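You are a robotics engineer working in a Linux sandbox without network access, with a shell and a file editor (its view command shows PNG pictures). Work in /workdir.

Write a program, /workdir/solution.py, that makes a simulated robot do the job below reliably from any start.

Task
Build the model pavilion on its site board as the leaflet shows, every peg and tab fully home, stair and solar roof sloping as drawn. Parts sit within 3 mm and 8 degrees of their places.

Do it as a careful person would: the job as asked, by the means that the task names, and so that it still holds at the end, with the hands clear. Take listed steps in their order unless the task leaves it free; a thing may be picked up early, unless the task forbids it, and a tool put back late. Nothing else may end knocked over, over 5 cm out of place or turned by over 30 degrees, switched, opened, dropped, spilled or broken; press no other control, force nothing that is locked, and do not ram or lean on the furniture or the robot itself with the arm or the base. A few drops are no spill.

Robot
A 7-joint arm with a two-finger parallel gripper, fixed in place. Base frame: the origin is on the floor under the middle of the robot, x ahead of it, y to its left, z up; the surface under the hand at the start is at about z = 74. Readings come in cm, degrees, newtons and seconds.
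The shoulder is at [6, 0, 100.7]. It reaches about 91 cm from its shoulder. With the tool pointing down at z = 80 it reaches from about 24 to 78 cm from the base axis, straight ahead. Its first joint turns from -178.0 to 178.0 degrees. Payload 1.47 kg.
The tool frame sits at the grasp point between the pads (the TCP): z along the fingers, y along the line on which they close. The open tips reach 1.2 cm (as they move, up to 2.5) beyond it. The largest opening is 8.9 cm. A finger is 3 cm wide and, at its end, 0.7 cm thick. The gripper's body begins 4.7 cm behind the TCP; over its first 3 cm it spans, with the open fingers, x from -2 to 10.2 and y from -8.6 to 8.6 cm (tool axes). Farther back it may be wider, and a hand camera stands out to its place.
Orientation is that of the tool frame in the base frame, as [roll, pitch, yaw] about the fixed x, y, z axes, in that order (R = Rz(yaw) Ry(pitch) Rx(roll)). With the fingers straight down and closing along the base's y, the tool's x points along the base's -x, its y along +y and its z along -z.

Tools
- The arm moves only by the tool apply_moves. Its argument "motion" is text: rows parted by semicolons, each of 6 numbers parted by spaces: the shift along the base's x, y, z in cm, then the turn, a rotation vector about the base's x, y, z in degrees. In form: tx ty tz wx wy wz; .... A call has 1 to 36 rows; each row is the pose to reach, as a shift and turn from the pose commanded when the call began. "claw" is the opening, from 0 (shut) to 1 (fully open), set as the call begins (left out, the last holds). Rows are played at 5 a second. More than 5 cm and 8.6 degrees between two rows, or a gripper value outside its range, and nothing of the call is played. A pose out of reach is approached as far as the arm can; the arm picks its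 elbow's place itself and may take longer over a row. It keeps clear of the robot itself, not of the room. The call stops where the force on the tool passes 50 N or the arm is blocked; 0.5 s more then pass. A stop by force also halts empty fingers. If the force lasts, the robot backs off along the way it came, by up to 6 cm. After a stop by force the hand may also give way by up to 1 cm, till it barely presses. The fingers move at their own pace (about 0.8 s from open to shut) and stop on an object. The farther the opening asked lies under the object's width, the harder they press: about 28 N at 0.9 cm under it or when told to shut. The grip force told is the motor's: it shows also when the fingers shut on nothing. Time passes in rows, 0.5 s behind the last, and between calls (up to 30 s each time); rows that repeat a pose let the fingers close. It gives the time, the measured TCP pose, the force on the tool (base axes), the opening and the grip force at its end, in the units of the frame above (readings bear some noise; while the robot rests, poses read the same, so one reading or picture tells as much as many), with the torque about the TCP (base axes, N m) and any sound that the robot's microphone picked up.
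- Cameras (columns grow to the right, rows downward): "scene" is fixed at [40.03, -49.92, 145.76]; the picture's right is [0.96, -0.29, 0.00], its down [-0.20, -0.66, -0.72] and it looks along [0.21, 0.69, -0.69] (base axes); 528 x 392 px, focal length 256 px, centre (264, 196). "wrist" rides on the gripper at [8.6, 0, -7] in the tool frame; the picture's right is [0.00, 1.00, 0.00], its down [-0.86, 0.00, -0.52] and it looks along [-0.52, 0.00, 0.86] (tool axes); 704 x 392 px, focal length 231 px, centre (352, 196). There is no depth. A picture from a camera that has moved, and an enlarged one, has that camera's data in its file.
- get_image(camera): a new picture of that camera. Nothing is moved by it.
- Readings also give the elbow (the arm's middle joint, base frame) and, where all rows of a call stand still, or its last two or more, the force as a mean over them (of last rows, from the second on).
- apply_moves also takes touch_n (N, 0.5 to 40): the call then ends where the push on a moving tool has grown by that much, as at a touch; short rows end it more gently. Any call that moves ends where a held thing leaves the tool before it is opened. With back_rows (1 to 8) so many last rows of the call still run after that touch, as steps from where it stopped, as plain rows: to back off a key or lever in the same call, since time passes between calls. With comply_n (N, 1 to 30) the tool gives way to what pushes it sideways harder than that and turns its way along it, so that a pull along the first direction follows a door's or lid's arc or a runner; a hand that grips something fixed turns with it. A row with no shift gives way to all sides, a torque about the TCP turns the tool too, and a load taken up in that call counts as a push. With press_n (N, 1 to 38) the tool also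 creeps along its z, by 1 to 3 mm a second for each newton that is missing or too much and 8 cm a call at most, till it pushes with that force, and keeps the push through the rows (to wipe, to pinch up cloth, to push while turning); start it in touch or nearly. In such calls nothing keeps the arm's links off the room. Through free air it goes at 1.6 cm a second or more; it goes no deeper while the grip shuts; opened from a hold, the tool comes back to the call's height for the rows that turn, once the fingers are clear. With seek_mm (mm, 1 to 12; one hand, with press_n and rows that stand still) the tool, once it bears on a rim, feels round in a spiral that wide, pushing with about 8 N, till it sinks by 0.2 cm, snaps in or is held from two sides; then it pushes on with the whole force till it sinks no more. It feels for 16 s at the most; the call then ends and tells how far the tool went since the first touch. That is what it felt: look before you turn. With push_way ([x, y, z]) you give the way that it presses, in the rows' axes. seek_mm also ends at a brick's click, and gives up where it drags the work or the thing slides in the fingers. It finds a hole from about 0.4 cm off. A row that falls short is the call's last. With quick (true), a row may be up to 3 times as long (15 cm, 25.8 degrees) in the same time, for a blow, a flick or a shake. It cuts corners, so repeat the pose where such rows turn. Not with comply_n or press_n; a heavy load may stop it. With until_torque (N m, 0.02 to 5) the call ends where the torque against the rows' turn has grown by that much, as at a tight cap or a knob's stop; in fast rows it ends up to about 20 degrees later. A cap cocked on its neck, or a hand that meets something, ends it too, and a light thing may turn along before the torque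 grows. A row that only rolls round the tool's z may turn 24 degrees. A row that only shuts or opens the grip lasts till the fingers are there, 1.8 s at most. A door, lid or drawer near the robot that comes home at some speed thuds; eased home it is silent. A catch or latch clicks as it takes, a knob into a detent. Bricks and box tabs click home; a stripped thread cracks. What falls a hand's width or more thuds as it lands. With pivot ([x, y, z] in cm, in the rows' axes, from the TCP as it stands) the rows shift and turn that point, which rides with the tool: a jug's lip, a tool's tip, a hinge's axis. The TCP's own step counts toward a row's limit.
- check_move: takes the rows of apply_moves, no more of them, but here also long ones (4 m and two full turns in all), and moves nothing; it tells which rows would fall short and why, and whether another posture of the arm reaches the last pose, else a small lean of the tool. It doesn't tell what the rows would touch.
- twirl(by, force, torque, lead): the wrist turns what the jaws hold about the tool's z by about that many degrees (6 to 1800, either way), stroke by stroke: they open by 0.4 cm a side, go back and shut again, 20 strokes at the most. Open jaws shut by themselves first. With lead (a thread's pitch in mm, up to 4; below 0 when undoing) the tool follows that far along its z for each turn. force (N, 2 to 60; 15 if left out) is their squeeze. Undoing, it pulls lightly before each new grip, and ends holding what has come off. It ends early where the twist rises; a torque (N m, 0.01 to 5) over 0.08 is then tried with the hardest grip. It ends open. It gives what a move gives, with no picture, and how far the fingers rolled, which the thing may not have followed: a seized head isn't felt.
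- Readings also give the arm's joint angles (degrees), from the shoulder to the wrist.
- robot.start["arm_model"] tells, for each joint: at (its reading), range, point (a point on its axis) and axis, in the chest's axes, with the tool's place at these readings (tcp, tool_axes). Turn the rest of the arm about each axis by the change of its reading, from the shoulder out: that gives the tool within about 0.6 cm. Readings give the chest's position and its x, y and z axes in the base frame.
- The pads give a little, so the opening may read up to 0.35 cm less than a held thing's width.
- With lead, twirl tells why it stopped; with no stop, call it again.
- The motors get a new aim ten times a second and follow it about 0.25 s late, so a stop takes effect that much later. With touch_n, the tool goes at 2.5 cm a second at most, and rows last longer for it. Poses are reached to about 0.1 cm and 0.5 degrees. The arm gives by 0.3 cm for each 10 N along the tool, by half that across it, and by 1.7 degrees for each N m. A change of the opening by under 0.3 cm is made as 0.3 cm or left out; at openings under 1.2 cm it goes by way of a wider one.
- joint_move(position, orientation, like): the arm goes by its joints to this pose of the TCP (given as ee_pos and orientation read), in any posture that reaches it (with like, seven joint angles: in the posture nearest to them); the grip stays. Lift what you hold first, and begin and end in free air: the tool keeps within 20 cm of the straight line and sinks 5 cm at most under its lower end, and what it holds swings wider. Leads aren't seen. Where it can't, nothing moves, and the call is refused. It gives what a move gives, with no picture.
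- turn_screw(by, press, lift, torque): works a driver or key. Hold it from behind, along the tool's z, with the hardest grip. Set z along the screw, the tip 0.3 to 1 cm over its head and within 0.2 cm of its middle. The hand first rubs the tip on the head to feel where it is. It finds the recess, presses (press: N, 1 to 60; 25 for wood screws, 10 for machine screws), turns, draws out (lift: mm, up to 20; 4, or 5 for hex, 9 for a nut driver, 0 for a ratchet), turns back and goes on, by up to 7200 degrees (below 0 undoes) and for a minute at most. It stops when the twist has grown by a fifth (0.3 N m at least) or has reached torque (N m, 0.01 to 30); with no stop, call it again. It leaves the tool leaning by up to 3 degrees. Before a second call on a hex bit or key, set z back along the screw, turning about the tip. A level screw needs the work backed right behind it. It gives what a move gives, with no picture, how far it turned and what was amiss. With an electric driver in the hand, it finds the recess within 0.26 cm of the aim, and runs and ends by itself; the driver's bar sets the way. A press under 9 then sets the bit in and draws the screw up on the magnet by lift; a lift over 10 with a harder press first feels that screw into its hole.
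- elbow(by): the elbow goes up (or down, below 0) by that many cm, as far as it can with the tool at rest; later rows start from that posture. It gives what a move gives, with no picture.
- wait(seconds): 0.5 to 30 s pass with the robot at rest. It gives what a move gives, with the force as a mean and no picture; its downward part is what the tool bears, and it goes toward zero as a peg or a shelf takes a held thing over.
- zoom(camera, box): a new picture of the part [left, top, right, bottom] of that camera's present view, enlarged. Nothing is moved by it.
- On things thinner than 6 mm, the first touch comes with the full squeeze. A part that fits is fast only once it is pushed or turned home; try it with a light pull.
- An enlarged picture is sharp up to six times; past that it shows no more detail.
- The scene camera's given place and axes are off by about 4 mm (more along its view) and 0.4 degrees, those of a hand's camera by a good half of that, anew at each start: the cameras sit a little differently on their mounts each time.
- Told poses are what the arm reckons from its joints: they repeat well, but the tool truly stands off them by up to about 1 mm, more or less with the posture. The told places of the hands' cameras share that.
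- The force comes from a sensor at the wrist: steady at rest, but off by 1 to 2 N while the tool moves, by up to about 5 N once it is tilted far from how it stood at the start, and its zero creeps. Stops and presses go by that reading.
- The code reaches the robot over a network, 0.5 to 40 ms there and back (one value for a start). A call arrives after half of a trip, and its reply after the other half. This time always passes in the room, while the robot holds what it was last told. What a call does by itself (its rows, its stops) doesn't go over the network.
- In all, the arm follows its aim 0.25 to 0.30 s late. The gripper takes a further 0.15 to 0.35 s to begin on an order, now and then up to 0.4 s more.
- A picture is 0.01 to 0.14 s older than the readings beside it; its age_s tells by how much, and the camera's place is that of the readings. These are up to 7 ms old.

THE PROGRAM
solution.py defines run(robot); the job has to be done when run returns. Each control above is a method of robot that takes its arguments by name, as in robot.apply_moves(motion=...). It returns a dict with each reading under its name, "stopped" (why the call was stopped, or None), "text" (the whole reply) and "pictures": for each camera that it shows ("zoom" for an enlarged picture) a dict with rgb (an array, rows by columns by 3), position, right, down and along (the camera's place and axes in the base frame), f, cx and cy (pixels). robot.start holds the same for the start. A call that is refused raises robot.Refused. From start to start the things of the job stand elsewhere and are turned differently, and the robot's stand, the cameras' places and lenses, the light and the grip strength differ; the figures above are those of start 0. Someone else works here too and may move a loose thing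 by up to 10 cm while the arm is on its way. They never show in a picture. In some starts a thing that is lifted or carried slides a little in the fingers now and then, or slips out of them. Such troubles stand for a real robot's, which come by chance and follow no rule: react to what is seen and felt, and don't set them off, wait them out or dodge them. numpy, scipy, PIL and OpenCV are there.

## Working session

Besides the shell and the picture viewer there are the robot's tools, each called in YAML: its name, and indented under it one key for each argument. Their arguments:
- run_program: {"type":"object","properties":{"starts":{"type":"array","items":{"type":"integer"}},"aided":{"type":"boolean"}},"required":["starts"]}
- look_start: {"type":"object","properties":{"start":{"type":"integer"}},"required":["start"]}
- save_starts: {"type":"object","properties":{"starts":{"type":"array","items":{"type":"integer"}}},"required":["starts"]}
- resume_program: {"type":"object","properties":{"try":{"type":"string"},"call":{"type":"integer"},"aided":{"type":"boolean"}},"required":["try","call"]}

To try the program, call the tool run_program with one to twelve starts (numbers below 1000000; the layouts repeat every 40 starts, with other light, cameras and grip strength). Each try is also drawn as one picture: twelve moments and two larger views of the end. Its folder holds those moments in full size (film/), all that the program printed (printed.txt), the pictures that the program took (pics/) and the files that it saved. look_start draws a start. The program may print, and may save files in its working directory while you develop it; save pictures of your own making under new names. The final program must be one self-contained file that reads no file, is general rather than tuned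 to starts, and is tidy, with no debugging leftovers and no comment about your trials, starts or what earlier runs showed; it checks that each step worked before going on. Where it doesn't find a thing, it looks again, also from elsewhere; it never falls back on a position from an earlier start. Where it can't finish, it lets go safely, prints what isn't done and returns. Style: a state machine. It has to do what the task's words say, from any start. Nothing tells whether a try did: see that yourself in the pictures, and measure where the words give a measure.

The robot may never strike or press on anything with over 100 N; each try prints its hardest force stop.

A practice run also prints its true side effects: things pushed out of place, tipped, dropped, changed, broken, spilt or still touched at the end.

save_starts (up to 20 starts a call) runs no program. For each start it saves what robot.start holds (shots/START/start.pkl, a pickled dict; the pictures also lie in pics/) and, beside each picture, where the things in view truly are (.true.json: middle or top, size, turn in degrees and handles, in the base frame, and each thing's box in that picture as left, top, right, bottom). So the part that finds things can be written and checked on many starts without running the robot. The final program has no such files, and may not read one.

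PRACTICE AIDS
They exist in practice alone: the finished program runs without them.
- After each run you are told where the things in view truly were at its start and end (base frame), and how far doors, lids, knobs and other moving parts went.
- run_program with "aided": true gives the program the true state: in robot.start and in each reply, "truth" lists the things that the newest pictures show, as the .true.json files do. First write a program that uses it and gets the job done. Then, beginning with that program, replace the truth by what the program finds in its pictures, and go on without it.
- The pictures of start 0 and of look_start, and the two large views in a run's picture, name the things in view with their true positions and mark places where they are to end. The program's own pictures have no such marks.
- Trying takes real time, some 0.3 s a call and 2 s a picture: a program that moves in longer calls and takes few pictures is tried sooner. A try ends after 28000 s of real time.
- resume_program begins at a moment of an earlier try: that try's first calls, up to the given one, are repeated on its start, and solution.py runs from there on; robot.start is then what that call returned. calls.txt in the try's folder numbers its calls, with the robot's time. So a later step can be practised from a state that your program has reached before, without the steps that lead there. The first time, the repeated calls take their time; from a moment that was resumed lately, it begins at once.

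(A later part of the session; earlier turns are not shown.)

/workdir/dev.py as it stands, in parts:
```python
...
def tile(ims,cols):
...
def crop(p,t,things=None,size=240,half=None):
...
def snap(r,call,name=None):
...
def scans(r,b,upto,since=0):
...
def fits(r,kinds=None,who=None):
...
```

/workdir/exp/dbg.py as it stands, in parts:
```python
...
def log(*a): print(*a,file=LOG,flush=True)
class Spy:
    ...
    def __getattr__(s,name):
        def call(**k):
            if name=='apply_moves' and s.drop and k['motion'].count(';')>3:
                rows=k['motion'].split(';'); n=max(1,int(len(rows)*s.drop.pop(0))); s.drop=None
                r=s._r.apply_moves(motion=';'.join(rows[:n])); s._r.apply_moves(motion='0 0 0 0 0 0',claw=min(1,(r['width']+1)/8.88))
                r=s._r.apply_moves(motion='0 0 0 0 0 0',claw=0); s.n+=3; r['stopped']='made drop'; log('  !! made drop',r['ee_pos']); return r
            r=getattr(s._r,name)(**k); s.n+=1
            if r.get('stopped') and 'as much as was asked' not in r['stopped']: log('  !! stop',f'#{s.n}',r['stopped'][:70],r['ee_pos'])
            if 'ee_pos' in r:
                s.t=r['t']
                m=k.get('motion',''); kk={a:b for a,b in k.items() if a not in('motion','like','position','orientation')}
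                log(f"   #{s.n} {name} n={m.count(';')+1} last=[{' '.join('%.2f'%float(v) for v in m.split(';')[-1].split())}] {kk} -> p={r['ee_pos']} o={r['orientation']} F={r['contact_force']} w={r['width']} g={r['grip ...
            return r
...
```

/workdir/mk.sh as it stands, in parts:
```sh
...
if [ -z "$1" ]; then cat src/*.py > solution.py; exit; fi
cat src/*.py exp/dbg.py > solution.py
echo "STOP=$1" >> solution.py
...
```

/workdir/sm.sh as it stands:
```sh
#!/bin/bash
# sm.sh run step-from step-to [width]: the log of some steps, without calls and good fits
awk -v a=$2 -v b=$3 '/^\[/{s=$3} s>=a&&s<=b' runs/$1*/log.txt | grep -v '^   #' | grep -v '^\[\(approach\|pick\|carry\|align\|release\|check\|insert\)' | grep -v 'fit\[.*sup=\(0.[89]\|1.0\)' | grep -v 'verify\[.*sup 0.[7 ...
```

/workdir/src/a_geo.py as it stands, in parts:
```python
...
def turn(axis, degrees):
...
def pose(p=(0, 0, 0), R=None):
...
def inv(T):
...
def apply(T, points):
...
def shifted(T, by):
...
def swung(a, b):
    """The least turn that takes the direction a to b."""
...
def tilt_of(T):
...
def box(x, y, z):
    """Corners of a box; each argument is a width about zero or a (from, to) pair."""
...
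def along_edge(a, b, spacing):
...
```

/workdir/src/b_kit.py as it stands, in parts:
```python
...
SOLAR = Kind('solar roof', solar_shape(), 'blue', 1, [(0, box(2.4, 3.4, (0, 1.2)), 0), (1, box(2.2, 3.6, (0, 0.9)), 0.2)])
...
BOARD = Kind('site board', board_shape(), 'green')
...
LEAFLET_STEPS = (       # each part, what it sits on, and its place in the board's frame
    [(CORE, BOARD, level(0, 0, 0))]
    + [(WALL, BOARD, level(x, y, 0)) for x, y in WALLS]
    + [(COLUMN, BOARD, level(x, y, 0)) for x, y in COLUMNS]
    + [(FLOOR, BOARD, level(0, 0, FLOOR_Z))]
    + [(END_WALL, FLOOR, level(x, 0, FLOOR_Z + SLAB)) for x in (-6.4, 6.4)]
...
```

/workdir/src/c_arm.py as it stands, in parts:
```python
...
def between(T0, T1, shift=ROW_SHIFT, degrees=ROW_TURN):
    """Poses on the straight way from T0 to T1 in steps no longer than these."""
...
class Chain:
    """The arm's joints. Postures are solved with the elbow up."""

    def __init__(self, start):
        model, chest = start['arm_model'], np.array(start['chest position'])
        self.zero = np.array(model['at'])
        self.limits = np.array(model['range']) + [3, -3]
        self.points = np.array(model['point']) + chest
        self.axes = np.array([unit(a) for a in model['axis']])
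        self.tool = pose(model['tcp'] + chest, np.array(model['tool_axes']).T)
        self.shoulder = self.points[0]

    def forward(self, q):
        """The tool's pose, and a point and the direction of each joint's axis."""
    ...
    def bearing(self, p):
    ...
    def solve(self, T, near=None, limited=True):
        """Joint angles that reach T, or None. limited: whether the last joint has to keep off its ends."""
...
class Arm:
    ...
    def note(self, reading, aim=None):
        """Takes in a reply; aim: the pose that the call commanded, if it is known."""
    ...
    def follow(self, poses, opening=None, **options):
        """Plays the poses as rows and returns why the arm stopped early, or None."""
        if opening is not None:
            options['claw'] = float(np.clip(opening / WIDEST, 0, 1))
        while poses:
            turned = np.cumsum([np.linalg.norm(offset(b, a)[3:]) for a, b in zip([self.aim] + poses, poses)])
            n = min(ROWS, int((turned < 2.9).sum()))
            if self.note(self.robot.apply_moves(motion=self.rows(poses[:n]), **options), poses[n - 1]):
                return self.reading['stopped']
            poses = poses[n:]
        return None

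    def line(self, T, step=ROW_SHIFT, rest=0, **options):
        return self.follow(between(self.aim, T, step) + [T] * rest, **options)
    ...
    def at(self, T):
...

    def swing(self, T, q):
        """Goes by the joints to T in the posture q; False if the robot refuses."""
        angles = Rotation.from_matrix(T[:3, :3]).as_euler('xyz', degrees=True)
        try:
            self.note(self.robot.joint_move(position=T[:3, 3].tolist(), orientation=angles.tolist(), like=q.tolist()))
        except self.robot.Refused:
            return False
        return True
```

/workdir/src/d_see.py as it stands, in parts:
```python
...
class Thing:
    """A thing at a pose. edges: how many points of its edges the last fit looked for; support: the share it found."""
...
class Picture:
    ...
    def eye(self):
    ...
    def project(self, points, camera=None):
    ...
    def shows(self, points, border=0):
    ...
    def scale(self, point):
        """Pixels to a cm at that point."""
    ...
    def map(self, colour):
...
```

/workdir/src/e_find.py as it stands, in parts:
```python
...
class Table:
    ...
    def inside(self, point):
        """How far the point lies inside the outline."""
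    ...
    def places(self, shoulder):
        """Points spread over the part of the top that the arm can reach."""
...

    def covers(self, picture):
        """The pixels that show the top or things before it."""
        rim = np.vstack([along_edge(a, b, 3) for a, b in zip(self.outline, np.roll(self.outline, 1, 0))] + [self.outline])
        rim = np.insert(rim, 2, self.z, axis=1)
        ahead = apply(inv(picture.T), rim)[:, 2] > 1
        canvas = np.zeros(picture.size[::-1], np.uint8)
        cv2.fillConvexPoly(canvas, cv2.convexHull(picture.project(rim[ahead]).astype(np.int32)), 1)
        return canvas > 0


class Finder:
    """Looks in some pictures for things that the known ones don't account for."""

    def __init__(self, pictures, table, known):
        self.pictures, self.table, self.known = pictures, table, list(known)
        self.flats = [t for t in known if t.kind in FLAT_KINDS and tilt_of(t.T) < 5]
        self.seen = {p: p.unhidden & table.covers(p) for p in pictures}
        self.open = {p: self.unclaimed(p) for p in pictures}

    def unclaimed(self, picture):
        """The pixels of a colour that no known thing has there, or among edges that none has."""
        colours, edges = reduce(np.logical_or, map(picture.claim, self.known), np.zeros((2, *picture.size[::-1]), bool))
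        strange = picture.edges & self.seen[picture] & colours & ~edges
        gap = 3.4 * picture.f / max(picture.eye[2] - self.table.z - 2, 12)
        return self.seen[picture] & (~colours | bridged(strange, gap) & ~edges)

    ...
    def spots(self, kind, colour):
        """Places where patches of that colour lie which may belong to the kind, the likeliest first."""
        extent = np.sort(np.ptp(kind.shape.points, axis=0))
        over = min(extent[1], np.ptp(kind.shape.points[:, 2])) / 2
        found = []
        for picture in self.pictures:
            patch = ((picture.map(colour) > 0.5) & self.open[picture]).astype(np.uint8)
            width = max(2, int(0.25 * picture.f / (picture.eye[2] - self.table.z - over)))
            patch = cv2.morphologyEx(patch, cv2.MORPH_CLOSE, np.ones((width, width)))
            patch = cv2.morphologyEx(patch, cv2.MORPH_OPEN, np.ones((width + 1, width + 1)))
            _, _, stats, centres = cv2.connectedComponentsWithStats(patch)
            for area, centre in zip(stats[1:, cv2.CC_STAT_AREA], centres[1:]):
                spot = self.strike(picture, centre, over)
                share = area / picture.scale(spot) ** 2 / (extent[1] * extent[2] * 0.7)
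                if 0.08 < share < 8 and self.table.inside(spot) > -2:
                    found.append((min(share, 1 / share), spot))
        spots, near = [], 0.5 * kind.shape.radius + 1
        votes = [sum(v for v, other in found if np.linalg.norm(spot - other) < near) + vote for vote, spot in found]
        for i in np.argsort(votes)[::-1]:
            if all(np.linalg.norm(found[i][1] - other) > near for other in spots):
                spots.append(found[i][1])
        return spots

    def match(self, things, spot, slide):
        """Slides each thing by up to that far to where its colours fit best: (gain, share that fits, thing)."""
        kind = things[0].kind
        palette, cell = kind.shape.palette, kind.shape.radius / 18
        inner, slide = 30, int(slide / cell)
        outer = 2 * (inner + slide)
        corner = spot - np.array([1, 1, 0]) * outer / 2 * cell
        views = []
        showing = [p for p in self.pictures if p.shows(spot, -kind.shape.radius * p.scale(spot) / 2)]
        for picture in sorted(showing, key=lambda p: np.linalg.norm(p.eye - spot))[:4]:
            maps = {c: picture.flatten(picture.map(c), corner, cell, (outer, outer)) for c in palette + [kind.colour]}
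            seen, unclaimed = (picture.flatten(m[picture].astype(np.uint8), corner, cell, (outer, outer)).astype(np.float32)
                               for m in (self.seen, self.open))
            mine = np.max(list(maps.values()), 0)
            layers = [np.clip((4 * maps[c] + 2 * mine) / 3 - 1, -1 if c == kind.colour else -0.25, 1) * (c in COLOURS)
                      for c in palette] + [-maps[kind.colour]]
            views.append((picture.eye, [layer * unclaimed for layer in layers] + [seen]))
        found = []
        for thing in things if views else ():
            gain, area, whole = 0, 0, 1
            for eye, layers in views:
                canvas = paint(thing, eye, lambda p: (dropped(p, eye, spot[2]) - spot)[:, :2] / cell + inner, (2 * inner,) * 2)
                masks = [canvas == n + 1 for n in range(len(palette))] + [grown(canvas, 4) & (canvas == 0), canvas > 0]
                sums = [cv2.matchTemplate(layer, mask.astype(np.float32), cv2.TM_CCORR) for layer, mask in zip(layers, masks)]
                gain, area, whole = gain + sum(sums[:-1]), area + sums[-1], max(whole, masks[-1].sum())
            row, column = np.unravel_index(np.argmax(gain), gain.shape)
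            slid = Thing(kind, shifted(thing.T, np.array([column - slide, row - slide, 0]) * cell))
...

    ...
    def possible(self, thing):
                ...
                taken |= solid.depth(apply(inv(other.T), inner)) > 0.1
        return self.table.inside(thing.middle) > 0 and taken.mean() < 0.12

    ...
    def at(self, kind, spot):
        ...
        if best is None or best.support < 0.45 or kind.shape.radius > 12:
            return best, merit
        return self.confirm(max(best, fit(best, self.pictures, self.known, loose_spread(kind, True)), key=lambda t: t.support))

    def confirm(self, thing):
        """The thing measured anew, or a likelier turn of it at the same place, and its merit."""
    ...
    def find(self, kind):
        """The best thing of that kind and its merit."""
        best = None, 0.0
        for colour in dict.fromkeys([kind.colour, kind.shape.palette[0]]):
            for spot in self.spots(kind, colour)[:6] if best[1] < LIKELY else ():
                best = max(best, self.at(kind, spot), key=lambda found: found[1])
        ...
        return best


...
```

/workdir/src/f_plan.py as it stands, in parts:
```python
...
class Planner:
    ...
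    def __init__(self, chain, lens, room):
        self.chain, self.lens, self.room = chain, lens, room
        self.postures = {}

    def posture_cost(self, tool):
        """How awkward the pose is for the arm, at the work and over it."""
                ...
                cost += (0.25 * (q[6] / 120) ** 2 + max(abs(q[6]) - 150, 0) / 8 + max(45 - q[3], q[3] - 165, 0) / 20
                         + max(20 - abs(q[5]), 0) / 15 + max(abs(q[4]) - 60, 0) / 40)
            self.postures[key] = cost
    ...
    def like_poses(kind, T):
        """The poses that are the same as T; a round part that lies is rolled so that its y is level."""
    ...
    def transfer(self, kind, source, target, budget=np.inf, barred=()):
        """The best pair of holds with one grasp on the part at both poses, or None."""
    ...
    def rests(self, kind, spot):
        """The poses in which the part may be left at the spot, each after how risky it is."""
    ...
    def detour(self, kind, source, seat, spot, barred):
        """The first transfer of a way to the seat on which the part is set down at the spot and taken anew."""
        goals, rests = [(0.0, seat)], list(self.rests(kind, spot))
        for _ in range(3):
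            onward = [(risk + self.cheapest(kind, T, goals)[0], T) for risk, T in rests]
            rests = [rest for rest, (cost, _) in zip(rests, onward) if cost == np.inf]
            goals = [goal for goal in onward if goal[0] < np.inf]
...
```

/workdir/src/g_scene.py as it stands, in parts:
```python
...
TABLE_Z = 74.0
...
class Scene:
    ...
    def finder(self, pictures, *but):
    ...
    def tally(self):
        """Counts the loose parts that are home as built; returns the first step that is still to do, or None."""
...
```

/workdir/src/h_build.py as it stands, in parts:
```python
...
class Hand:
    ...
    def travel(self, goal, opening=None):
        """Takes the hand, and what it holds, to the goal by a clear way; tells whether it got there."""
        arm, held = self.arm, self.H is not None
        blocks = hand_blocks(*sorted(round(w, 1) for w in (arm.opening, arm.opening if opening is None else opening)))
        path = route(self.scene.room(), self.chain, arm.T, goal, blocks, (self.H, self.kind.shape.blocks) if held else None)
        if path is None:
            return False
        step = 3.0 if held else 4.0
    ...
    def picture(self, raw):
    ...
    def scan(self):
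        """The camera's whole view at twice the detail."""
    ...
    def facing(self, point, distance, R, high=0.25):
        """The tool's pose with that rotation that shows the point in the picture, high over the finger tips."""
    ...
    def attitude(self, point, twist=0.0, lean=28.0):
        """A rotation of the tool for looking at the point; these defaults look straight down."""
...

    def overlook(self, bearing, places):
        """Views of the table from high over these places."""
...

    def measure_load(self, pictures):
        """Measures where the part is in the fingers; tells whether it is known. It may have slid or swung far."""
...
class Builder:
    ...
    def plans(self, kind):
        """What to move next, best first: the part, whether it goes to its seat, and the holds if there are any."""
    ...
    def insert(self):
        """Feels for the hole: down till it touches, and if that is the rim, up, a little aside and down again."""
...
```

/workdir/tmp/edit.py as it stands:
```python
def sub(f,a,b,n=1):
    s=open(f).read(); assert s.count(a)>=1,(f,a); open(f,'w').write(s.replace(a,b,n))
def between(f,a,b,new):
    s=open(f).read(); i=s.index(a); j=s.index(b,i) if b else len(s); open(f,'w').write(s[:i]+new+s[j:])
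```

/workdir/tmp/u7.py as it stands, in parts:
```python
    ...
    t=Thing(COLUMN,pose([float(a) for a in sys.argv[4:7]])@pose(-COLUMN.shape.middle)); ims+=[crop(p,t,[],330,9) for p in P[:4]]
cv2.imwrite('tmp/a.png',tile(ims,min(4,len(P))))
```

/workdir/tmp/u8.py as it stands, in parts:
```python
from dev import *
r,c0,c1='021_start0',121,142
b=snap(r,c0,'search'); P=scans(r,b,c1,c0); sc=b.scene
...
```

```bash
cd /workdir && cp -r src old/src_022 && python3 - <<'E'
import sys; sys.path.insert(0,'tmp')
from edit import *
sub('src/c_arm.py','''    """The arm's joints. Postures are solved with the elbow up."""
''','''    """The arm's joints. Postures are solved with the elbow up and the wrist bent down, clear of its dead point."""
''')
sub('src/c_arm.py','''        self.points = np.array(model['point']) + chest
''','''        self.limits[5, 0] = 10
        self.points = np.array(model['point']) + chest
''')
sub('src/c_arm.py','''                return self.reading['stopped']
            poses = poses[n:]
''','''                return self.reading['stopped']
            if n < len(poses) and not self.at(poses[n - 1]):
                return 'out of reach'
            poses = poses[n:]
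''')
sub('src/c_arm.py','''    def swing(self, T, q):''','''    def raise_elbow(self):
        q = self.chain.solve(self.T, limited=False)
        sunk = 0 if q is None else self.chain.forward(q)[1][3, 2] - self.reading['elbow'][2]
        if sunk > 3:
            self.note(self.robot.elbow(by=float(sunk)), self.aim)

    def swing(self, T, q):''')
sub('src/f_plan.py',"max(20 - abs(q[5]), 0) / 15","max(25 - q[5], 0) / 10")
sub('src/h_build.py','''        arm, held = self.arm, self.H is not None
        blocks =''','''        arm, held = self.arm, self.H is not None
        if arm.q[5] < 0 or self.chain.solve(arm.T, limited=False) is None:
            self.soar(self.chain.bearing(arm.T[:3, 3]), 50)
        arm.raise_elbow()
        blocks =''')
between('src/h_build.py','    def overlook(','    def measure_load','''    def soar(self, bearing, radius):
        """Goes up, then by the joints to a posture that looks down on that place; tells whether it got there."""
        arm, point = self.arm, np.r_[self.chain.shoulder[:2] + radius * turn(Z, bearing)[:2, 0], TABLE_Z]
        T, opening = self.facing(point, 47, self.attitude(point), 0.0), 0 if self.H is None else None
        q = self.chain.solve(T)
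        if arm.T[2, 3] < TABLE_Z + 30:
            arm.line(shifted(arm.T, Z * (TABLE_Z + 36 - arm.T[2, 3])), opening=opening)
        if arm.q[5] < 0:    # a wrist that has folded over can rise only with the tool leaning outward
            arm.line(pose(T[:3, 3], swung(arm.T[:3, 2], T[:3, 2]) @ arm.T[:3, :3]))
        return q is not None and arm.swing(T, q) and not arm.line(T, rest=1, opening=opening)

    def overlook(self, bearing, places):
        """Views of the table from high over these places."""
        return [self.scan() for aside, radius in places if self.soar(bearing + aside, radius)]

''')
sub('exp/dbg.py',"q7={r['joint angles'][6]}","q={[round(a) for a in r['joint angles']]}")
sub('exp/dbg.py',"            r=getattr(s._r,name)(**k); s.n+=1\n","            try: r=getattr(s._r,name)(**k); s.n+=1\n            except s.Refused as e: log('  !! refused',name,str(e)[:150]); s.n+=1; raise\n")
sub('exp/dbg.py',"            if 'ee_pos' in r:\n","            if 'out of reach' in r.get('text',''): log('  !! short',f'#{s.n}',r['text'].split('arm can:')[-1][:90].strip(),r['joint angles'])\n            if 'ee_pos' in r:\n")
E
grep -n "refused" runs/022_start6/calls.txt | head -3; ./sm.sh 022_start7 14 14 150 | head -50
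```

```text
 fit[confirm] #621 solar roof: d=[0.46 -0.16 -0.03] r=[-0.99 0.82 -0.08] sup=0.39 n=550 at [30.73 -50.21 76.34] tilt 178.7
 fit[confirm] #621 solar roof: d=[0.31 -0.13 0.01] r=[-0.45 2.7 -0.91] sup=0.41 n=550 at [30.58 -50.18 76.38] tilt 177.4
 fit[confirm] #621 solar roof: d=[0.07 -0.09 -0.12] r=[0.67 -0.54 0.35] sup=0.65 n=671 at [30.35 -50.15 74.54] tilt 0.9
 !! made drop [33.08, -47.52, 84.49]
[recover] step 14 call 629 t=865 real=1004
[search] step 14 call 631 t=872 real=1006
 find solar roof: 0.00 4.9s
 find solar roof: 0.00 11.7s
 find solar roof: 0.00 4.5s
 fit[at] #716 solar roof: d=[0. 0.01 0.01] r=[0.15 -0.16 0.08] sup=0.70 n=190 at [25.41 -49.46 75.21] tilt 85.7
 fit[confirm] #716 solar roof: d=[-0. 0. -0.] r=[0.14 -0.13 0.06] sup=0.71 n=190 at [25.41 -49.47 75.21] tilt 85.8
 fit[at] #716 solar roof: d=[0.08 -0.21 -0.17] r=[3.14 -2.45 0.39] sup=0.75 n=88 at [35.77 -2.55 76.94] tilt 73.1
 fit[confirm] #716 solar roof: d=[0. -0. -0.] r=[0.11 -0.08 -0.] sup=0.75 n=88 at [35.77 -2.56 76.94] tilt 73.0
 fit[confirm] #716 solar roof: d=[-0.03 -0.02 -0.01] r=[-0. 0.09 -0.13] sup=0.75 n=17 at [37.36 -2.56 77.42] tilt 106.8
 fit[confirm] #716 solar roof: d=[0. 0. 0.] r=[0. 0. 0.] sup=0.00 n=0 at [37.39 -2.54 77.44] tilt 106.9
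 fit[confirm] #716 solar roof: d=[0.01 -0. -0.03] r=[0.12 -0.14 -0.04] sup=0.73 n=96 at [35.78 -2.55 76.92] tilt 72.9
 fit[at] #716 solar roof: d=[-0.01 0.07 0.09] r=[-1.07 -0.17 -0.54] sup=0.66 n=228 at [25.72 -50.81 75.46] tilt 166.1
 fit[confirm] #716 solar roof: d=[0. 0.02 0.02] r=[0.02 -0.11 -0.] sup=0.67 n=225 at [25.73 -50.86 75.39] tilt 165.2
 find solar roof: 1.07 [25.81 -50.73 74.84] yaw 129 tilt 165 sup 0.67 11.6s
[choose] step 14 call 716 t=954 real=1127
 grasp solar roof G [0. 2.21 -1.61] z [0. -0.71 0.71] w 2.4 costs 1.60 2.91 2.36 play 1.3 1.3 lean 31>45 rest [59.12 -33.86 75.79] [-0. -1. -0.]
 fit[confirm] #724 solar roof: d=[-0.13 0.02 -0.05] r=[-0.3 0.69 -1.98] sup=0.42 n=821 at [25.61 -50.84 75.34] tilt 165.8
[search] step 14 call 724 t=991 real=1201
 fit[at] #745 solar roof: d=[0.01 0.01 -0.01] r=[1.58 0.02 1.19] sup=0.60 n=171 at [32.41 -3.62 76.5] tilt 42.6
 fit[confirm] #745 solar roof: d=[0. 0. 0.] r=[0.02 0.01 0.01] sup=0.60 n=170 at [32.41 -3.62 76.5] tilt 42.6
 fit[confirm] #745 solar roof: d=[-0.14 -0.04 -0.1] r=[-0.8 -0.62 -0.19] sup=0.25 n=155 at [33.42 -3.78 77.66] tilt 138.1
 fit[confirm] #745 solar roof: d=[-0.12 -0.07 -0.11] r=[-0.33 0.1 -1.07] sup=0.27 n=151 at [33.44 -3.81 77.64] tilt 137.3
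 fit[confirm] #745 solar roof: d=[0.02 -0.02 -0.01] r=[-0.22 0.18 -0.24] sup=0.36 n=338 at [32.44 -3.64 76.49] tilt 42.8
 find solar roof: 0.75 [32.8 -3.66 76.93] yaw -166 tilt 43 sup 0.60 13.3s
 find solar roof: 0.00 13.4s
 find solar roof: 0.00 3.9s
 fit[at] #809 solar roof: d=[0. 0.01 0.01] r=[0.12 -0.28 0.08] sup=0.74 n=190 at [25.41 -49.43 75.21] tilt 85.5
 fit[confirm] #809 solar roof: d=[-0. 0. 0.] r=[-0.05 0.04 -0.04] sup=0.74 n=190 at [25.4 -49.42 75.21] tilt 85.5
 fit[confirm] #809 solar roof: d=[0.08 -0.13 -0.02] r=[-0.02 -0.75 0.] sup=0.70 n=76 at [36.48 -1.3 75.9] tilt 18.7
 fit[confirm] #809 solar roof: d=[-0.1 -0.02 -0.01] r=[-0.31 -0.97 3.96] sup=0.69 n=76 at [36.65 -1.63 77.52] tilt 161.7
 fit[at] #809 solar roof: d=[-0.12 -0.23 -0.17] r=[-1.31 -2.69 0.84] sup=0.66 n=231 at [25.61 -51.08 75.21] tilt 165.6
 fit[confirm] #809 solar roof: d=[-0.01 0.02 0.02] r=[-0.16 -0.28 -0.08] sup=0.66 n=228 at [25.72 -50.84 75.4] tilt 166.2
 find solar roof: 1.07 [25.8 -50.72 74.84] yaw 124 tilt 166 sup 0.66 10.0s
[choose] step 14 call 809 t=1086 real=1336
 grasp solar roof G [0. 2.21 -1.61] z [0. -0.71 0.71] w 2.4 costs 1.60 3.15 2.36 play 1.3 1.3 lean 33>45 rest [59.12 -33.86 75.79] [-0. -1. -0.]
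 fit[confirm] #817 solar roof: d=[-0.13 0.02 -0.09] r=[0.07 -0.35 -1.46] sup=0.41 n=822 at [25.6 -50.81 75.31] tilt 166.0
[search] step 14 call 817 t=1125 real=1398
 fit[at] #838 solar roof: d=[0.13 0.12 0.42] r=[-1.36 0.64 -4.56] sup=0.50 n=157 at [31.83 -1.53 77.49] tilt 86.4
 fit[confirm] #838 solar roof: d=[-0.02 0.01 0.] r=[-0.01 -0.32 -0.34] sup=0.57 n=151 at [31.69 -1.64 77.07] tilt 85.7
 fit[confirm] #838 solar roof: d=[-0.23 0.05 -0.01] r=[-0.08 0.11 0.66] sup=0.44 n=352 at [33.15 -1.9 77.18] tilt 93.9
 fit[confirm] #838 solar roof: d=[-0.06 0.01 0.] r=[-0.06 -0.08 -0.41] sup=0.41 n=148 at [33.32 -1.94 77.19] tilt 94.1
 fit[confirm] #838 solar roof: d=[0.01 -0.01 0.] r=[-0. 0.22 -0.62] sup=0.32 n=320 at [31.72 -1.66 77.07] tilt 86.2
 fit[at] #838 solar roof: d=[0.07 -0.02 -0.06] r=[5.56 -2.24 2.66] sup=0.33 n=202 at [32.69 -5.43 76.26] tilt 25.9
 fit[confirm] #838 solar roof: d=[0.02 -0.03 -0.02] r=[0.72 -0.61 -0.] sup=0.55 n=140 at [32.65 -5.44 76.3] tilt 26.5
 fit[confirm] #838 solar roof: d=[-0.01 0. 0.01] r=[0.18 -0.33 0.4] sup=0.23 n=112 at [33.39 -5.49 77.84] tilt 153.3
```

```bash
cd /workdir && grep -h "solar" runs/02[0-2]*/log.txt | grep -E "fit\[(confirm|check|measure)" | grep -E "tilt [0-3]\.[0-9]$" | awk '{print $1,$(NF-9),$(NF-8),$(NF-7),$(NF-6)}' | grep -o 'fit\[[a-z_]*\]\|sup=[0-9.]*' | paste - - | tr '\n' ' ' | cut -c1-900; cat > tmp/v4.py <<'E'
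from dev import *
ims=[]
for r,calls in (('022_start7',(621,724)),('022_start3',None),('021_start0',None)):
  for n,w,k,T0,T1,spread,frame,others,P in fits(r,['SOLAR'],['confirm','check']):
    if (calls is None or n in calls) and (tilt_of(T1)<20 or n==724):
        t=Thing(SOLAR,T1); a=crop(P[-1],t,others,420,2.9); 
        b=crop(P[-1],t,others+[Thing(BOARD,pose(P[-1].eye-[0,0,1]))],420,2.9)
        cv2.putText(a,f'{r} {n} {w}',(3,14),0,.5,(0,255,255)); ims+=[a,b]
cv2.imwrite('tmp/a.png',tile(ims[:12],4))
E
python3 tmp/v4.py
```

```text
fit[confirm]	sup=1.00 fit[confirm]	sup=0.42 fit[confirm]	sup=0.66 fit[confirm]	sup=0.42 fit[measure_load]	sup=0.92 fit[check]	sup=0.99 fit[confirm]	sup=0.99 fit[confirm]	sup=0.38 fit[confirm]	sup=0.63 fit[confirm]	sup=0.33 fit[measure_load]	sup=0.85 fit[check]	sup=0.99 fit[confirm]	sup=1.00 fit[confirm]	sup=0.48 fit[confirm]	sup=0.80 fit[confirm]	sup=0.56 fit[measure_load]	sup=0.82 fit[measure_load]	sup=0.88 fit[check]	sup=0.99 fit[confirm]	sup=0.94 fit[confirm]	sup=0.39 fit[confirm]	sup=0.62 fit[confirm]	sup=0.46 fit[confirm]	sup=0.48 fit[measure_load]	sup=0.85 fit[check]	sup=0.94 fit[confirm]	sup=0.94 fit[confirm]	sup=0.61 fit[confirm]	sup=0.98 fit[measure_load]	sup=0.93 fit[check]	sup=0.99 fit[confirm]	sup=0.93 fit[confirm]	sup=0.91 fit[confirm]	sup=0.63 fit[confirm]	sup=1.00 fit[confirm]	sup=0.65 fit[confirm]	sup=0.54 fit[confirm]	sup=0.85 
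```

View /workdir/tmp/a.png

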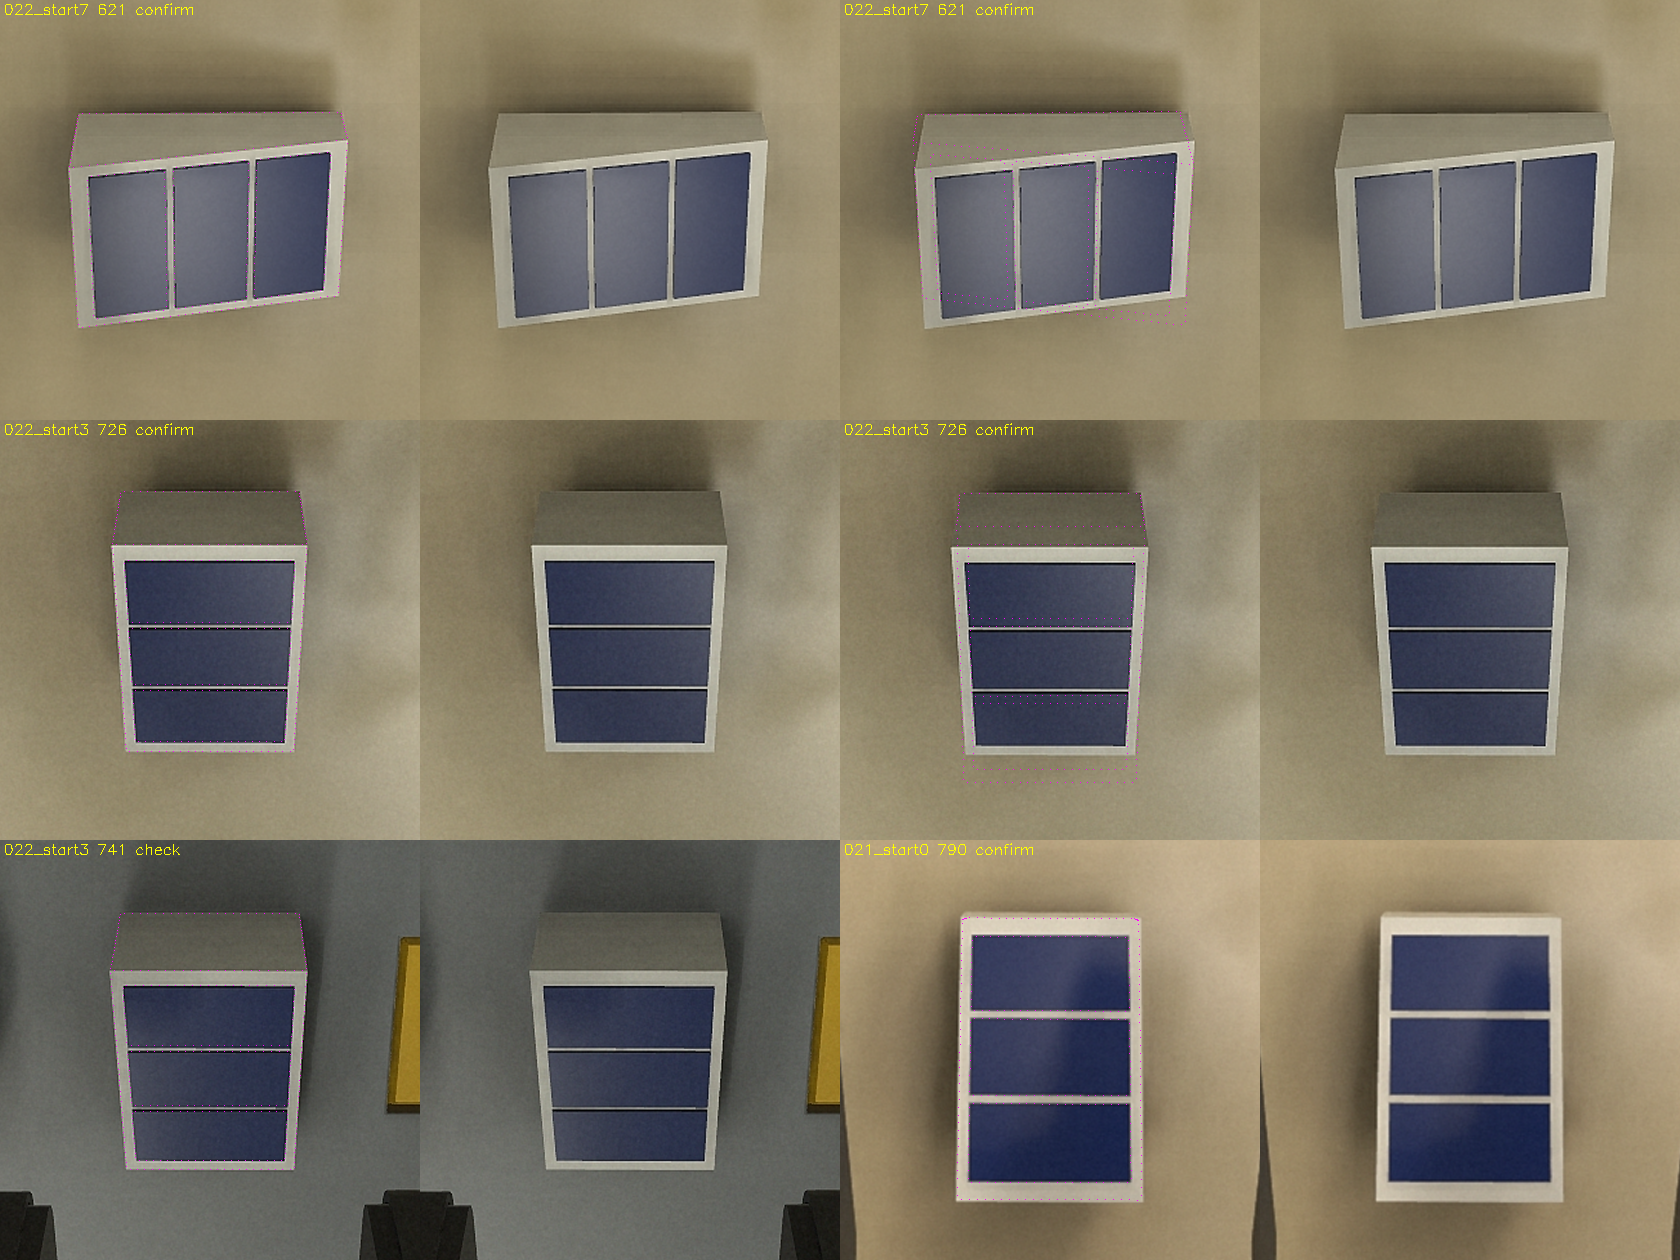

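```bash
cd /workdir && cat > tmp/v5.py <<'E'
from dev import *
r,c0,c1=sys.argv[1],int(sys.argv[2]),int(sys.argv[3]); p0=np.array([float(a) for a in sys.argv[4:7]]); col=sys.argv[7]; half=float(sys.argv[8])
b=snap(r,c0,'search'); P=[p for p in scans(r,b,c1,c0) if p.shows(p0)][:5]; sc=b.scene; F=sc.finder(P)
def cut(p,im,size=300):
    c=p.project(p0); k=size/2/(half*p.scale(p0)); M=np.array([[k,0,size/2-k*c[0]],[0,k,size/2-k*c[1]]])
    if im.ndim==2: im=np.dstack([im]*3)
    return cv2.warpAffine(np.ascontiguousarray(im).astype(np.uint8),M,(size,size))
ims=[cut(p,p.rgb[...,::-1]) for p in P]+[cut(p,np.dstack([p.map('blue'),p.map(col),F.open[p]*0.5])*255) for p in P]+[cut(p,p.edges*255) for p in P]
cv2.imwrite('tmp/a.png',tile(ims,len(P)))
E
python3 tmp/v5.py 022_start7 631 716 25.9 -49.5 75.1 white 5
```

```text
(no output)
```

View /workdir/tmp/a.png

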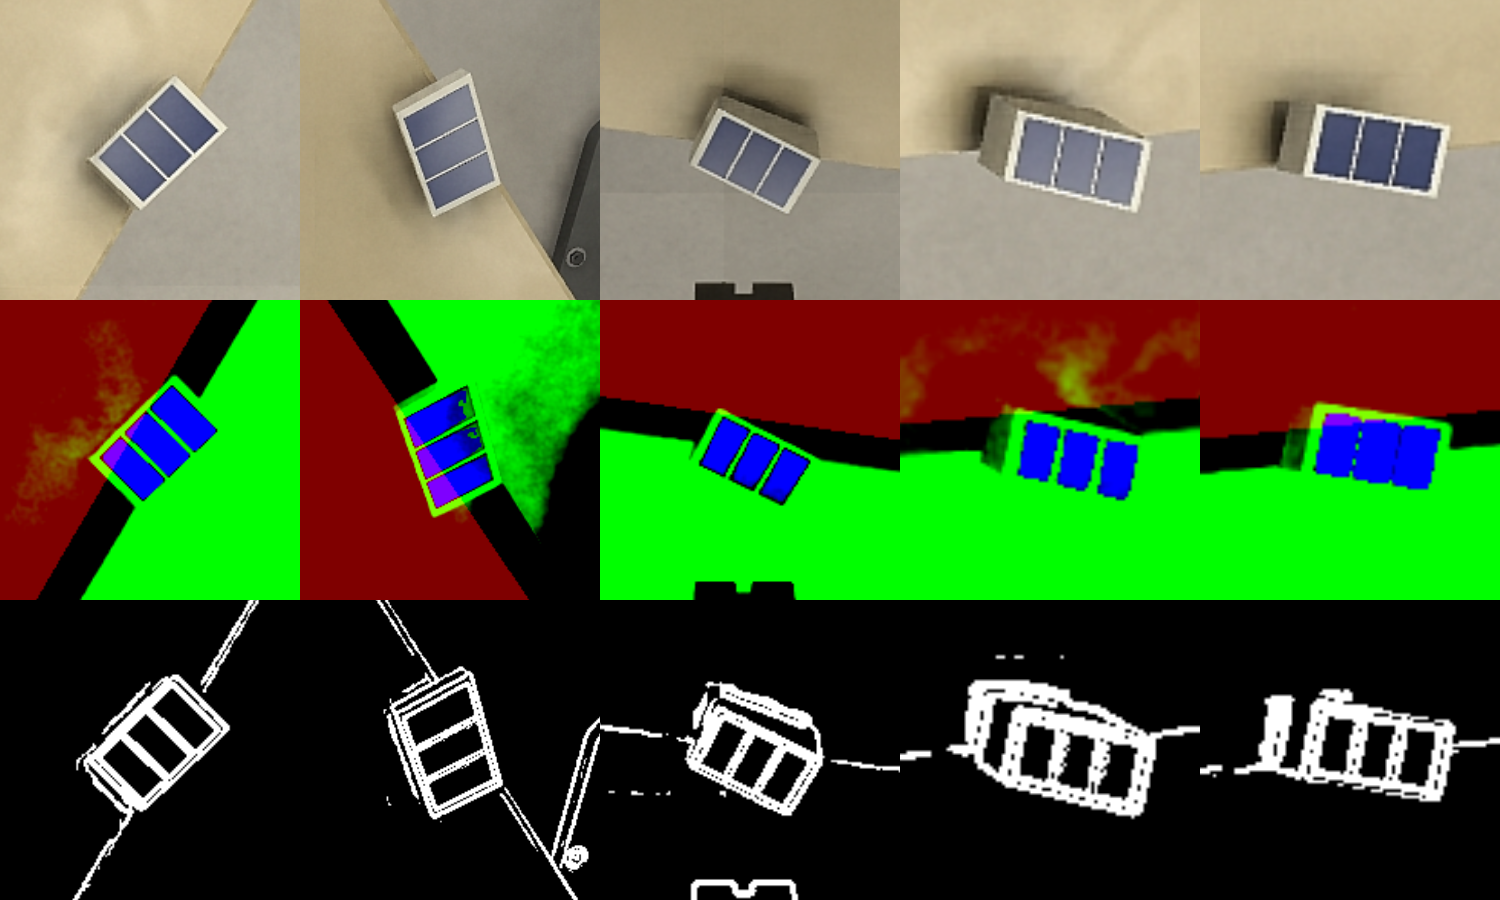

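```bash
cd /workdir && python3 - <<'E'
import sys; sys.path.insert(0,'tmp')
from edit import *
between('src/e_find.py','    def covers(','class Finder','''    def covers(self, picture, height=0.0):
        """The pixels that show the top, or what stands on it up to that height and juts out by half as much."""
        rim = np.vstack([along_edge(a, b, 3) for a, b in zip(self.outline, np.roll(self.outline, 1, 0))] + [self.outline])
        rim = (np.insert(rim, 2, self.z, axis=1)[:, None] + box(height, height, (0, height))).reshape(-1, 3)
        ahead = apply(inv(picture.T), rim)[:, 2] > 1
        canvas = np.zeros(picture.size[::-1], np.uint8)
        cv2.fillConvexPoly(canvas, cv2.convexHull(picture.project(rim[ahead]).astype(np.int32)), 1)
        return canvas > 0


''')
sub('src/e_find.py',"p.unhidden & table.covers(p) for","p.unhidden & table.covers(p, 5) for")
sub('src/e_find.py','''        strange = picture.edges''','''        colours = colours | ~self.table.covers(picture) & (np.maximum(picture.map('pale'), picture.map('grey')) > 0.2)
        strange = picture.edges''')
sub('src/e_find.py','''"""The pixels of a colour that no known thing has there, or among edges that none has."""''','''"""The pixels of a colour that neither a known thing nor the floor has there, or among edges that none has."""''')
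sub('src/e_find.py',"self.table.inside(spot) > -2","self.table.inside(spot) > -3")
sub('src/e_find.py',"self.table.inside(thing.middle) > 0 and","self.table.inside(thing.middle) > -2 and")
E
python3 tmp/u7.py 022_start7 631 652; ./sm.sh 022_start9 6 7 150 | head -40;  ./sm.sh 022_start9 10 11 150 | tail -42
```

```text
6.6s lacking []
solar roof [ 25.895 -49.633  75.081] tilt 0 sup 0.95 merit 1.38
 !! gone[<genexpr>] #378 pointed tree [30.43 5.51 77.5]
[search] step 6 call 378 t=541 real=767
 verify[review] #400 column sup 0.67 off [0.03 0.12]
 !! gone[review] #400 pointed tree [30.43 5.51 77.5]
 find pointed tree: 1.53 [23.38 8.59 75.08] yaw 157 tilt 106 sup 0.83 0.5s
[choose] step 6 call 400 t=561 real=787
 grasp column G [-2.32 1.01 2.2] z [0.5 -0.87 0.] w 5.5 costs 4.58 3.91 0.00 play 1.3 1.3 lean 45>0 rest [51.79 47.56 74.65] [0.5 -0.87 -0.]
[lay_down] step 6 call 417 t=614 real=886
[choose] step 6 call 423 t=621 real=891
 grasp column G [-2.43 0. -0.23] z [0.71 0. 0.71] w 1.2 costs 2.39 3.07 2.26 play 1.3 1.3 lean 45>45 seat
 !! stop #436  6: the held thing left the tool [51.93, 47.35, 79.03]
[recover] step 6 call 436 t=641 real=908
[search] step 6 call 438 t=644 real=910
 find column: 1.66 [50.46 48.77 74.66] yaw 134 tilt 90 sup 0.85 0.5s
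[choose] step 6 call 459 t=662 real=932
 grasp column G [2.43 0. 4.63] z [-0.71 0. -0.71] w 1.2 costs 2.39 3.11 2.28 play 1.3 1.3 lean 45>45 seat
 == seated column [0.05 0.01 0.03] [0.38 0.08 -0.] in tool [-0. -0.05 -0.04] calls 2 -> release
[choose] step 6 call 482 t=702 real=969
 grasp upper floor G [0. 0. 4.9] z [0. 0. -1.] w 2.6 costs 0.51 0.00 0.00 play 1.3 1.3 lean 0>0 seat
[back_off] step 7 call 491 t=716 real=978
[choose] step 7 call 492 t=718 real=979
 grasp upper floor G [0. 0. 4.9] z [0. 0. -1.] w 2.6 costs 0.51 0.00 0.00 play 1.3 1.3 lean 0>0 seat
 fit[confirm] #496 upper floor: d=[-0.01 -0.02 -0.01] r=[1.45 1.3 -1.32] sup=0.11 n=1073 at [55.26 26.24 74.01] tilt 1.9
[search] step 7 call 496 t=720 real=981
 find upper floor: 1.60 [53.56 33.41 76.5] yaw 110 tilt 0 sup 0.91 2.5s
[choose] step 7 call 517 t=734 real=1004
 grasp upper floor G [0. 0. 4.9] z [0. 0. -1.] w 2.6 costs 0.51 0.01 0.00 play 1.3 1.3 lean 0>0 seat
 !! made drop [49.0, 0.11, 88.25]
[recover] step 7 call 529 t=754 real=1024
[search] step 7 call 531 t=764 real=1026
 !! gone[track] #552 site board [45.26 -4.45 74.95]
 find site board: 0.71 [45.26 -4.46 77.44] yaw 91 tilt 0 sup 0.58 3.4s
 !! gone[review] #552 column [47.66 -0.49 78.05]
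 !! gone[review] #552 orange wall [47.86 -8.69 77.76]
 !! gone[review] #552 lift core [43.82 -6.99 77.77]
 find upper floor: 1.23 [49.34 0.86 80.63] yaw 100 tilt 18 sup 0.87 20.5s
 fit[confirm] #552 orange wall: d=[0.01 -0.02 -0.01] r=[0.16 -0.08 -0.31] sup=0.56 n=570 at [47.64 -8.75 80.21] tilt 177.1
 fit[confirm] #552 orange wall: d=[0.01 -0.16 -0.19] r=[1.62 0.58 0.04] sup=0.72 n=473 at [47.79 -11.05 77.85] tilt 88.2
 find orange wall: 1.02 [47.76 -8.71 77.77] yaw 91 tilt 3 sup 0.84 2.1s
 fit[at] #552 lift core: d=[-0.01 -0. -0.02] r=[-0.03 0.08 0.07] sup=0.75 n=669 at [43.84 -6.98 75.88] tilt 0.2
 fit[confirm] #774 window screen: d=[-0.01 0.05 -0.04] r=[-0.03 0.24 0.08] sup=0.71 n=493 at [30.07 -26.23 79.28] tilt 179.9
 !! made drop [38.58, -12.22, 92.54]
[recover] step 10 call 782 t=1144 real=1529
[search] step 10 call 784 t=1153 real=1531
 find window screen: 0.00 0.4s
 find window screen: 0.00 0.6s
 fit[confirm] #856 window screen: d=[-0. 0. -0.01] r=[0.34 0.54 0.11] sup=0.78 n=327 at [30.67 -11.74 74.28] tilt 89.4
 find window screen: 1.07 [33.1 -11.75 74.34] yaw -90 tilt 91 sup 0.94 0.8s
[choose] step 10 call 856 t=1214 real=1606
 grasp window screen G [0. 0. 4.29] z [0. 0. -1.] w 0.6 costs 0.51 0.05 0.91 play 1.3 0.6 lean 0>0 seat
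 fit[confirm] #860 window screen: d=[0.03 0.03 -0.1] r=[-0.52 -0.28 1.09] sup=0.71 n=493 at [26.07 -26.26 79.3] tilt 179.9
 == seated window screen [0.11 -0.01 0.03] [0.19 0.1 0.21] in tool [0.01 -0.11 -0.03] calls 2 -> release
[choose] step 10 call 875 t=1247 real=1648
 grasp stair G [0. 1.7 3.72] z [0. 0. -1.] w 1.8 costs 1.23 0.41 0.00 play 1.3 1.3 lean 0>0 rest [60.8 24.38 74.6] [-0. -0. -1.]
[lay_down] step 11 call 888 t=1299 real=1767
 fit[check] #894 stair: d=[-0. -0.06 0.02] r=[0.04 0.14 -0.07] sup=0.77 n=510 at [60.82 24.37 74.5] tilt 0.1
[choose] step 11 call 894 t=1307 real=1773
[search] step 11 call 894 t=1307 real=1850
[choose] step 11 call 916 t=1359 real=1885
[search] step 11 call 916 t=1359 real=1964
[choose] step 11 call 938 t=1408 real=1997
[finish] step 11 call 938 t=1408 real=2076
```

```bash
cd /workdir && python3 tmp/v5.py 022_start9 784 805 33.1 -11.7 74.4 teal 16; grep -E '^   #(48[5-9]|49[0-2]) ' runs/022_start9/log.txt | cut -c1-260 | sed 's/  */ /g' | tail -4
```

```text
 #489 apply_moves n=1 last=[0.02 0.00 0.02 -0.05 -0.01 0.02] {} -> p=[55.19, 26.26, 78.86] o=[-179.8, -0.1, 19.4] F=[0.2, -0.3, 0.2] w=3.88 g=0.0 el=123.01 q7=19.0 
 #490 apply_moves n=1 last=[0.00 0.00 0.00 0.00 0.00 0.00] {'claw': 0.0} -> p=[55.25, 26.29, 78.93] o=[179.9, 0.3, 19.5] F=[0.3, -0.1, 0.1] w=0.0 g=22.7 el=122.9 q7=19.1 
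 #491 apply_moves n=1 last=[0.00 0.00 0.00 0.00 0.00 0.00] {'claw': 0.4391891891891892} -> p=[55.25, 26.3, 78.93] o=[179.9, 0.3, 19.5] F=[0.1, -0.3, 0.2] w=3.88 g=0.0 el=122.9 q7=19.1 
 #492 apply_moves n=8 last=[0.00 0.00 6.50 0.00 0.00 0.00] {} -> p=[55.24, 26.31, 85.45] o=[179.9, 0.1, 19.4] F=[0.6, -0.1, 0.2] w=3.88 g=0.2 el=125.03 q7=16.9 
```

View /workdir/tmp/a.png

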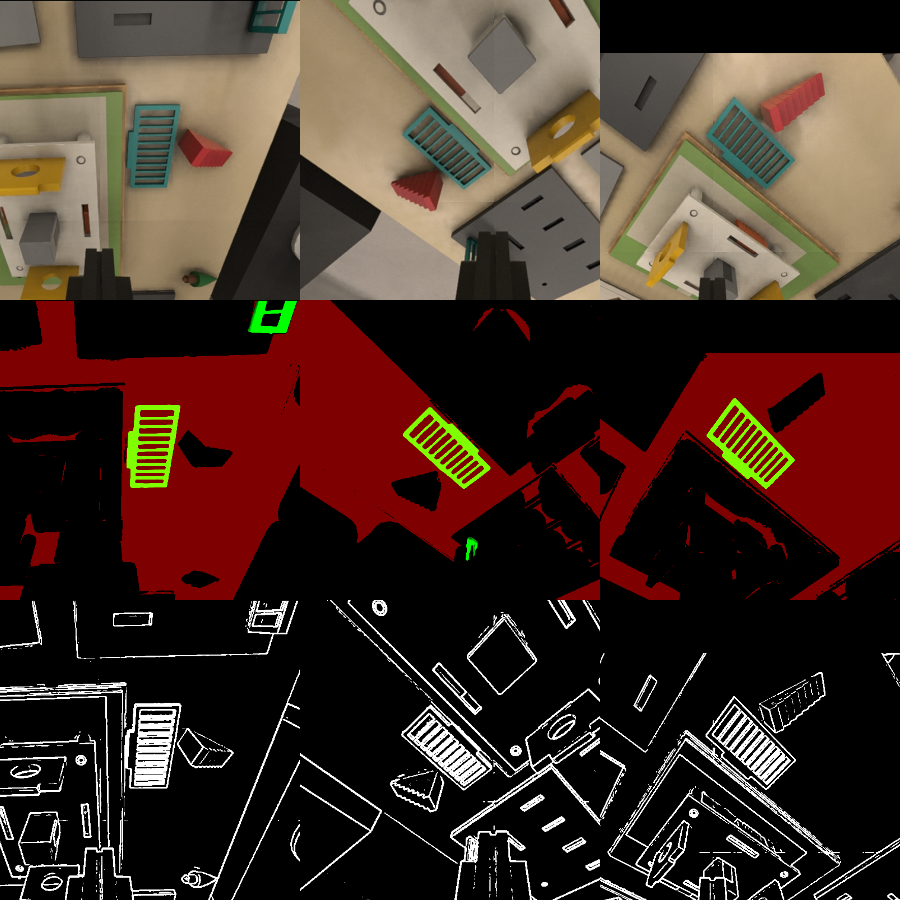

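```bash
cd /workdir && python3 - <<'E'
import sys; sys.path.insert(0,'tmp')
from edit import *
between('src/e_find.py','            width = max(2, int(0.25 * picture.f','            _, _, stats','''            scale = picture.f / (picture.eye[2] - self.table.z - over)
            gap, sliver = (max(2, int(cm * scale)) for cm in (min(0.13 * kind.shape.radius, 0.7), 0.25))
            patch = cv2.morphologyEx(patch, cv2.MORPH_CLOSE, np.ones((gap, gap)))
            patch = cv2.morphologyEx(patch, cv2.MORPH_OPEN, np.ones((sliver + 1, sliver + 1)))
''')
sub('src/e_find.py','''            seen, unclaimed = (picture''','''            maps[kind.colour] = cv2.morphologyEx(maps[kind.colour], cv2.MORPH_CLOSE, np.ones((3, 3)))
            seen, unclaimed = (picture''')
sub('src/f_plan.py','''        self.postures = {}
''','''        self.postures = {}
        self.least = {}     # the costs that grasps at poses are known to exceed
''')
sub('src/f_plan.py','''        best = None
        for like in self.like_poses(kind, T):
''','''        best, key = None, (grasp, T.tobytes())
        for like in self.like_poses(kind, T) if budget > self.least.get(key, 0) else ():
''')
sub('src/f_plan.py','''                    break
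        return best

    @staticmethod''','''                    break
        self.least[key] = max(self.least.get(key, 0), budget - 1e-6 * bool(best))
        return best

    @staticmethod''')
sub('src/f_plan.py','''        goals, rests = [(0.0, seat)], list(self.rests(kind, spot))
''','''        goals, rests = [(0.0, seat)], list(self.rests(kind, spot))
        if not self.transfer(kind, source, source, barred=barred):
            return None
''')
E
python3 tmp/u7.py 022_start9 784 805; cat > tmp/v6.py <<'E'
from dev import *
b=snap(sys.argv[1],int(sys.argv[2]),'choose'); b.step=b.scene.tally(); kind=LEAFLET_STEPS[b.step][0]
class H: camera=b.camera
b.hand=H; b.tries=Counter(); t0=time.time()
for part,seating,holds in b.plans(kind):
    print(part.kind.name,part.middle,seating,holds and (holds[0].grasp.width,holds[0].cost,holds[1].cost,holds[1].T[2,:3]),'%.0fs'%(time.time()-t0))
    if holds: break
E
python3 tmp/v6.py 022_start9 894
```

```text
6.9s lacking []
window screen [ 33.125 -11.723  74.299] tilt 89 sup 0.91 merit 1.70
window screen [ 33.104 -11.747  74.336] True None 1s
window screen [ 33.104 -11.747  74.336] False None 2s
```

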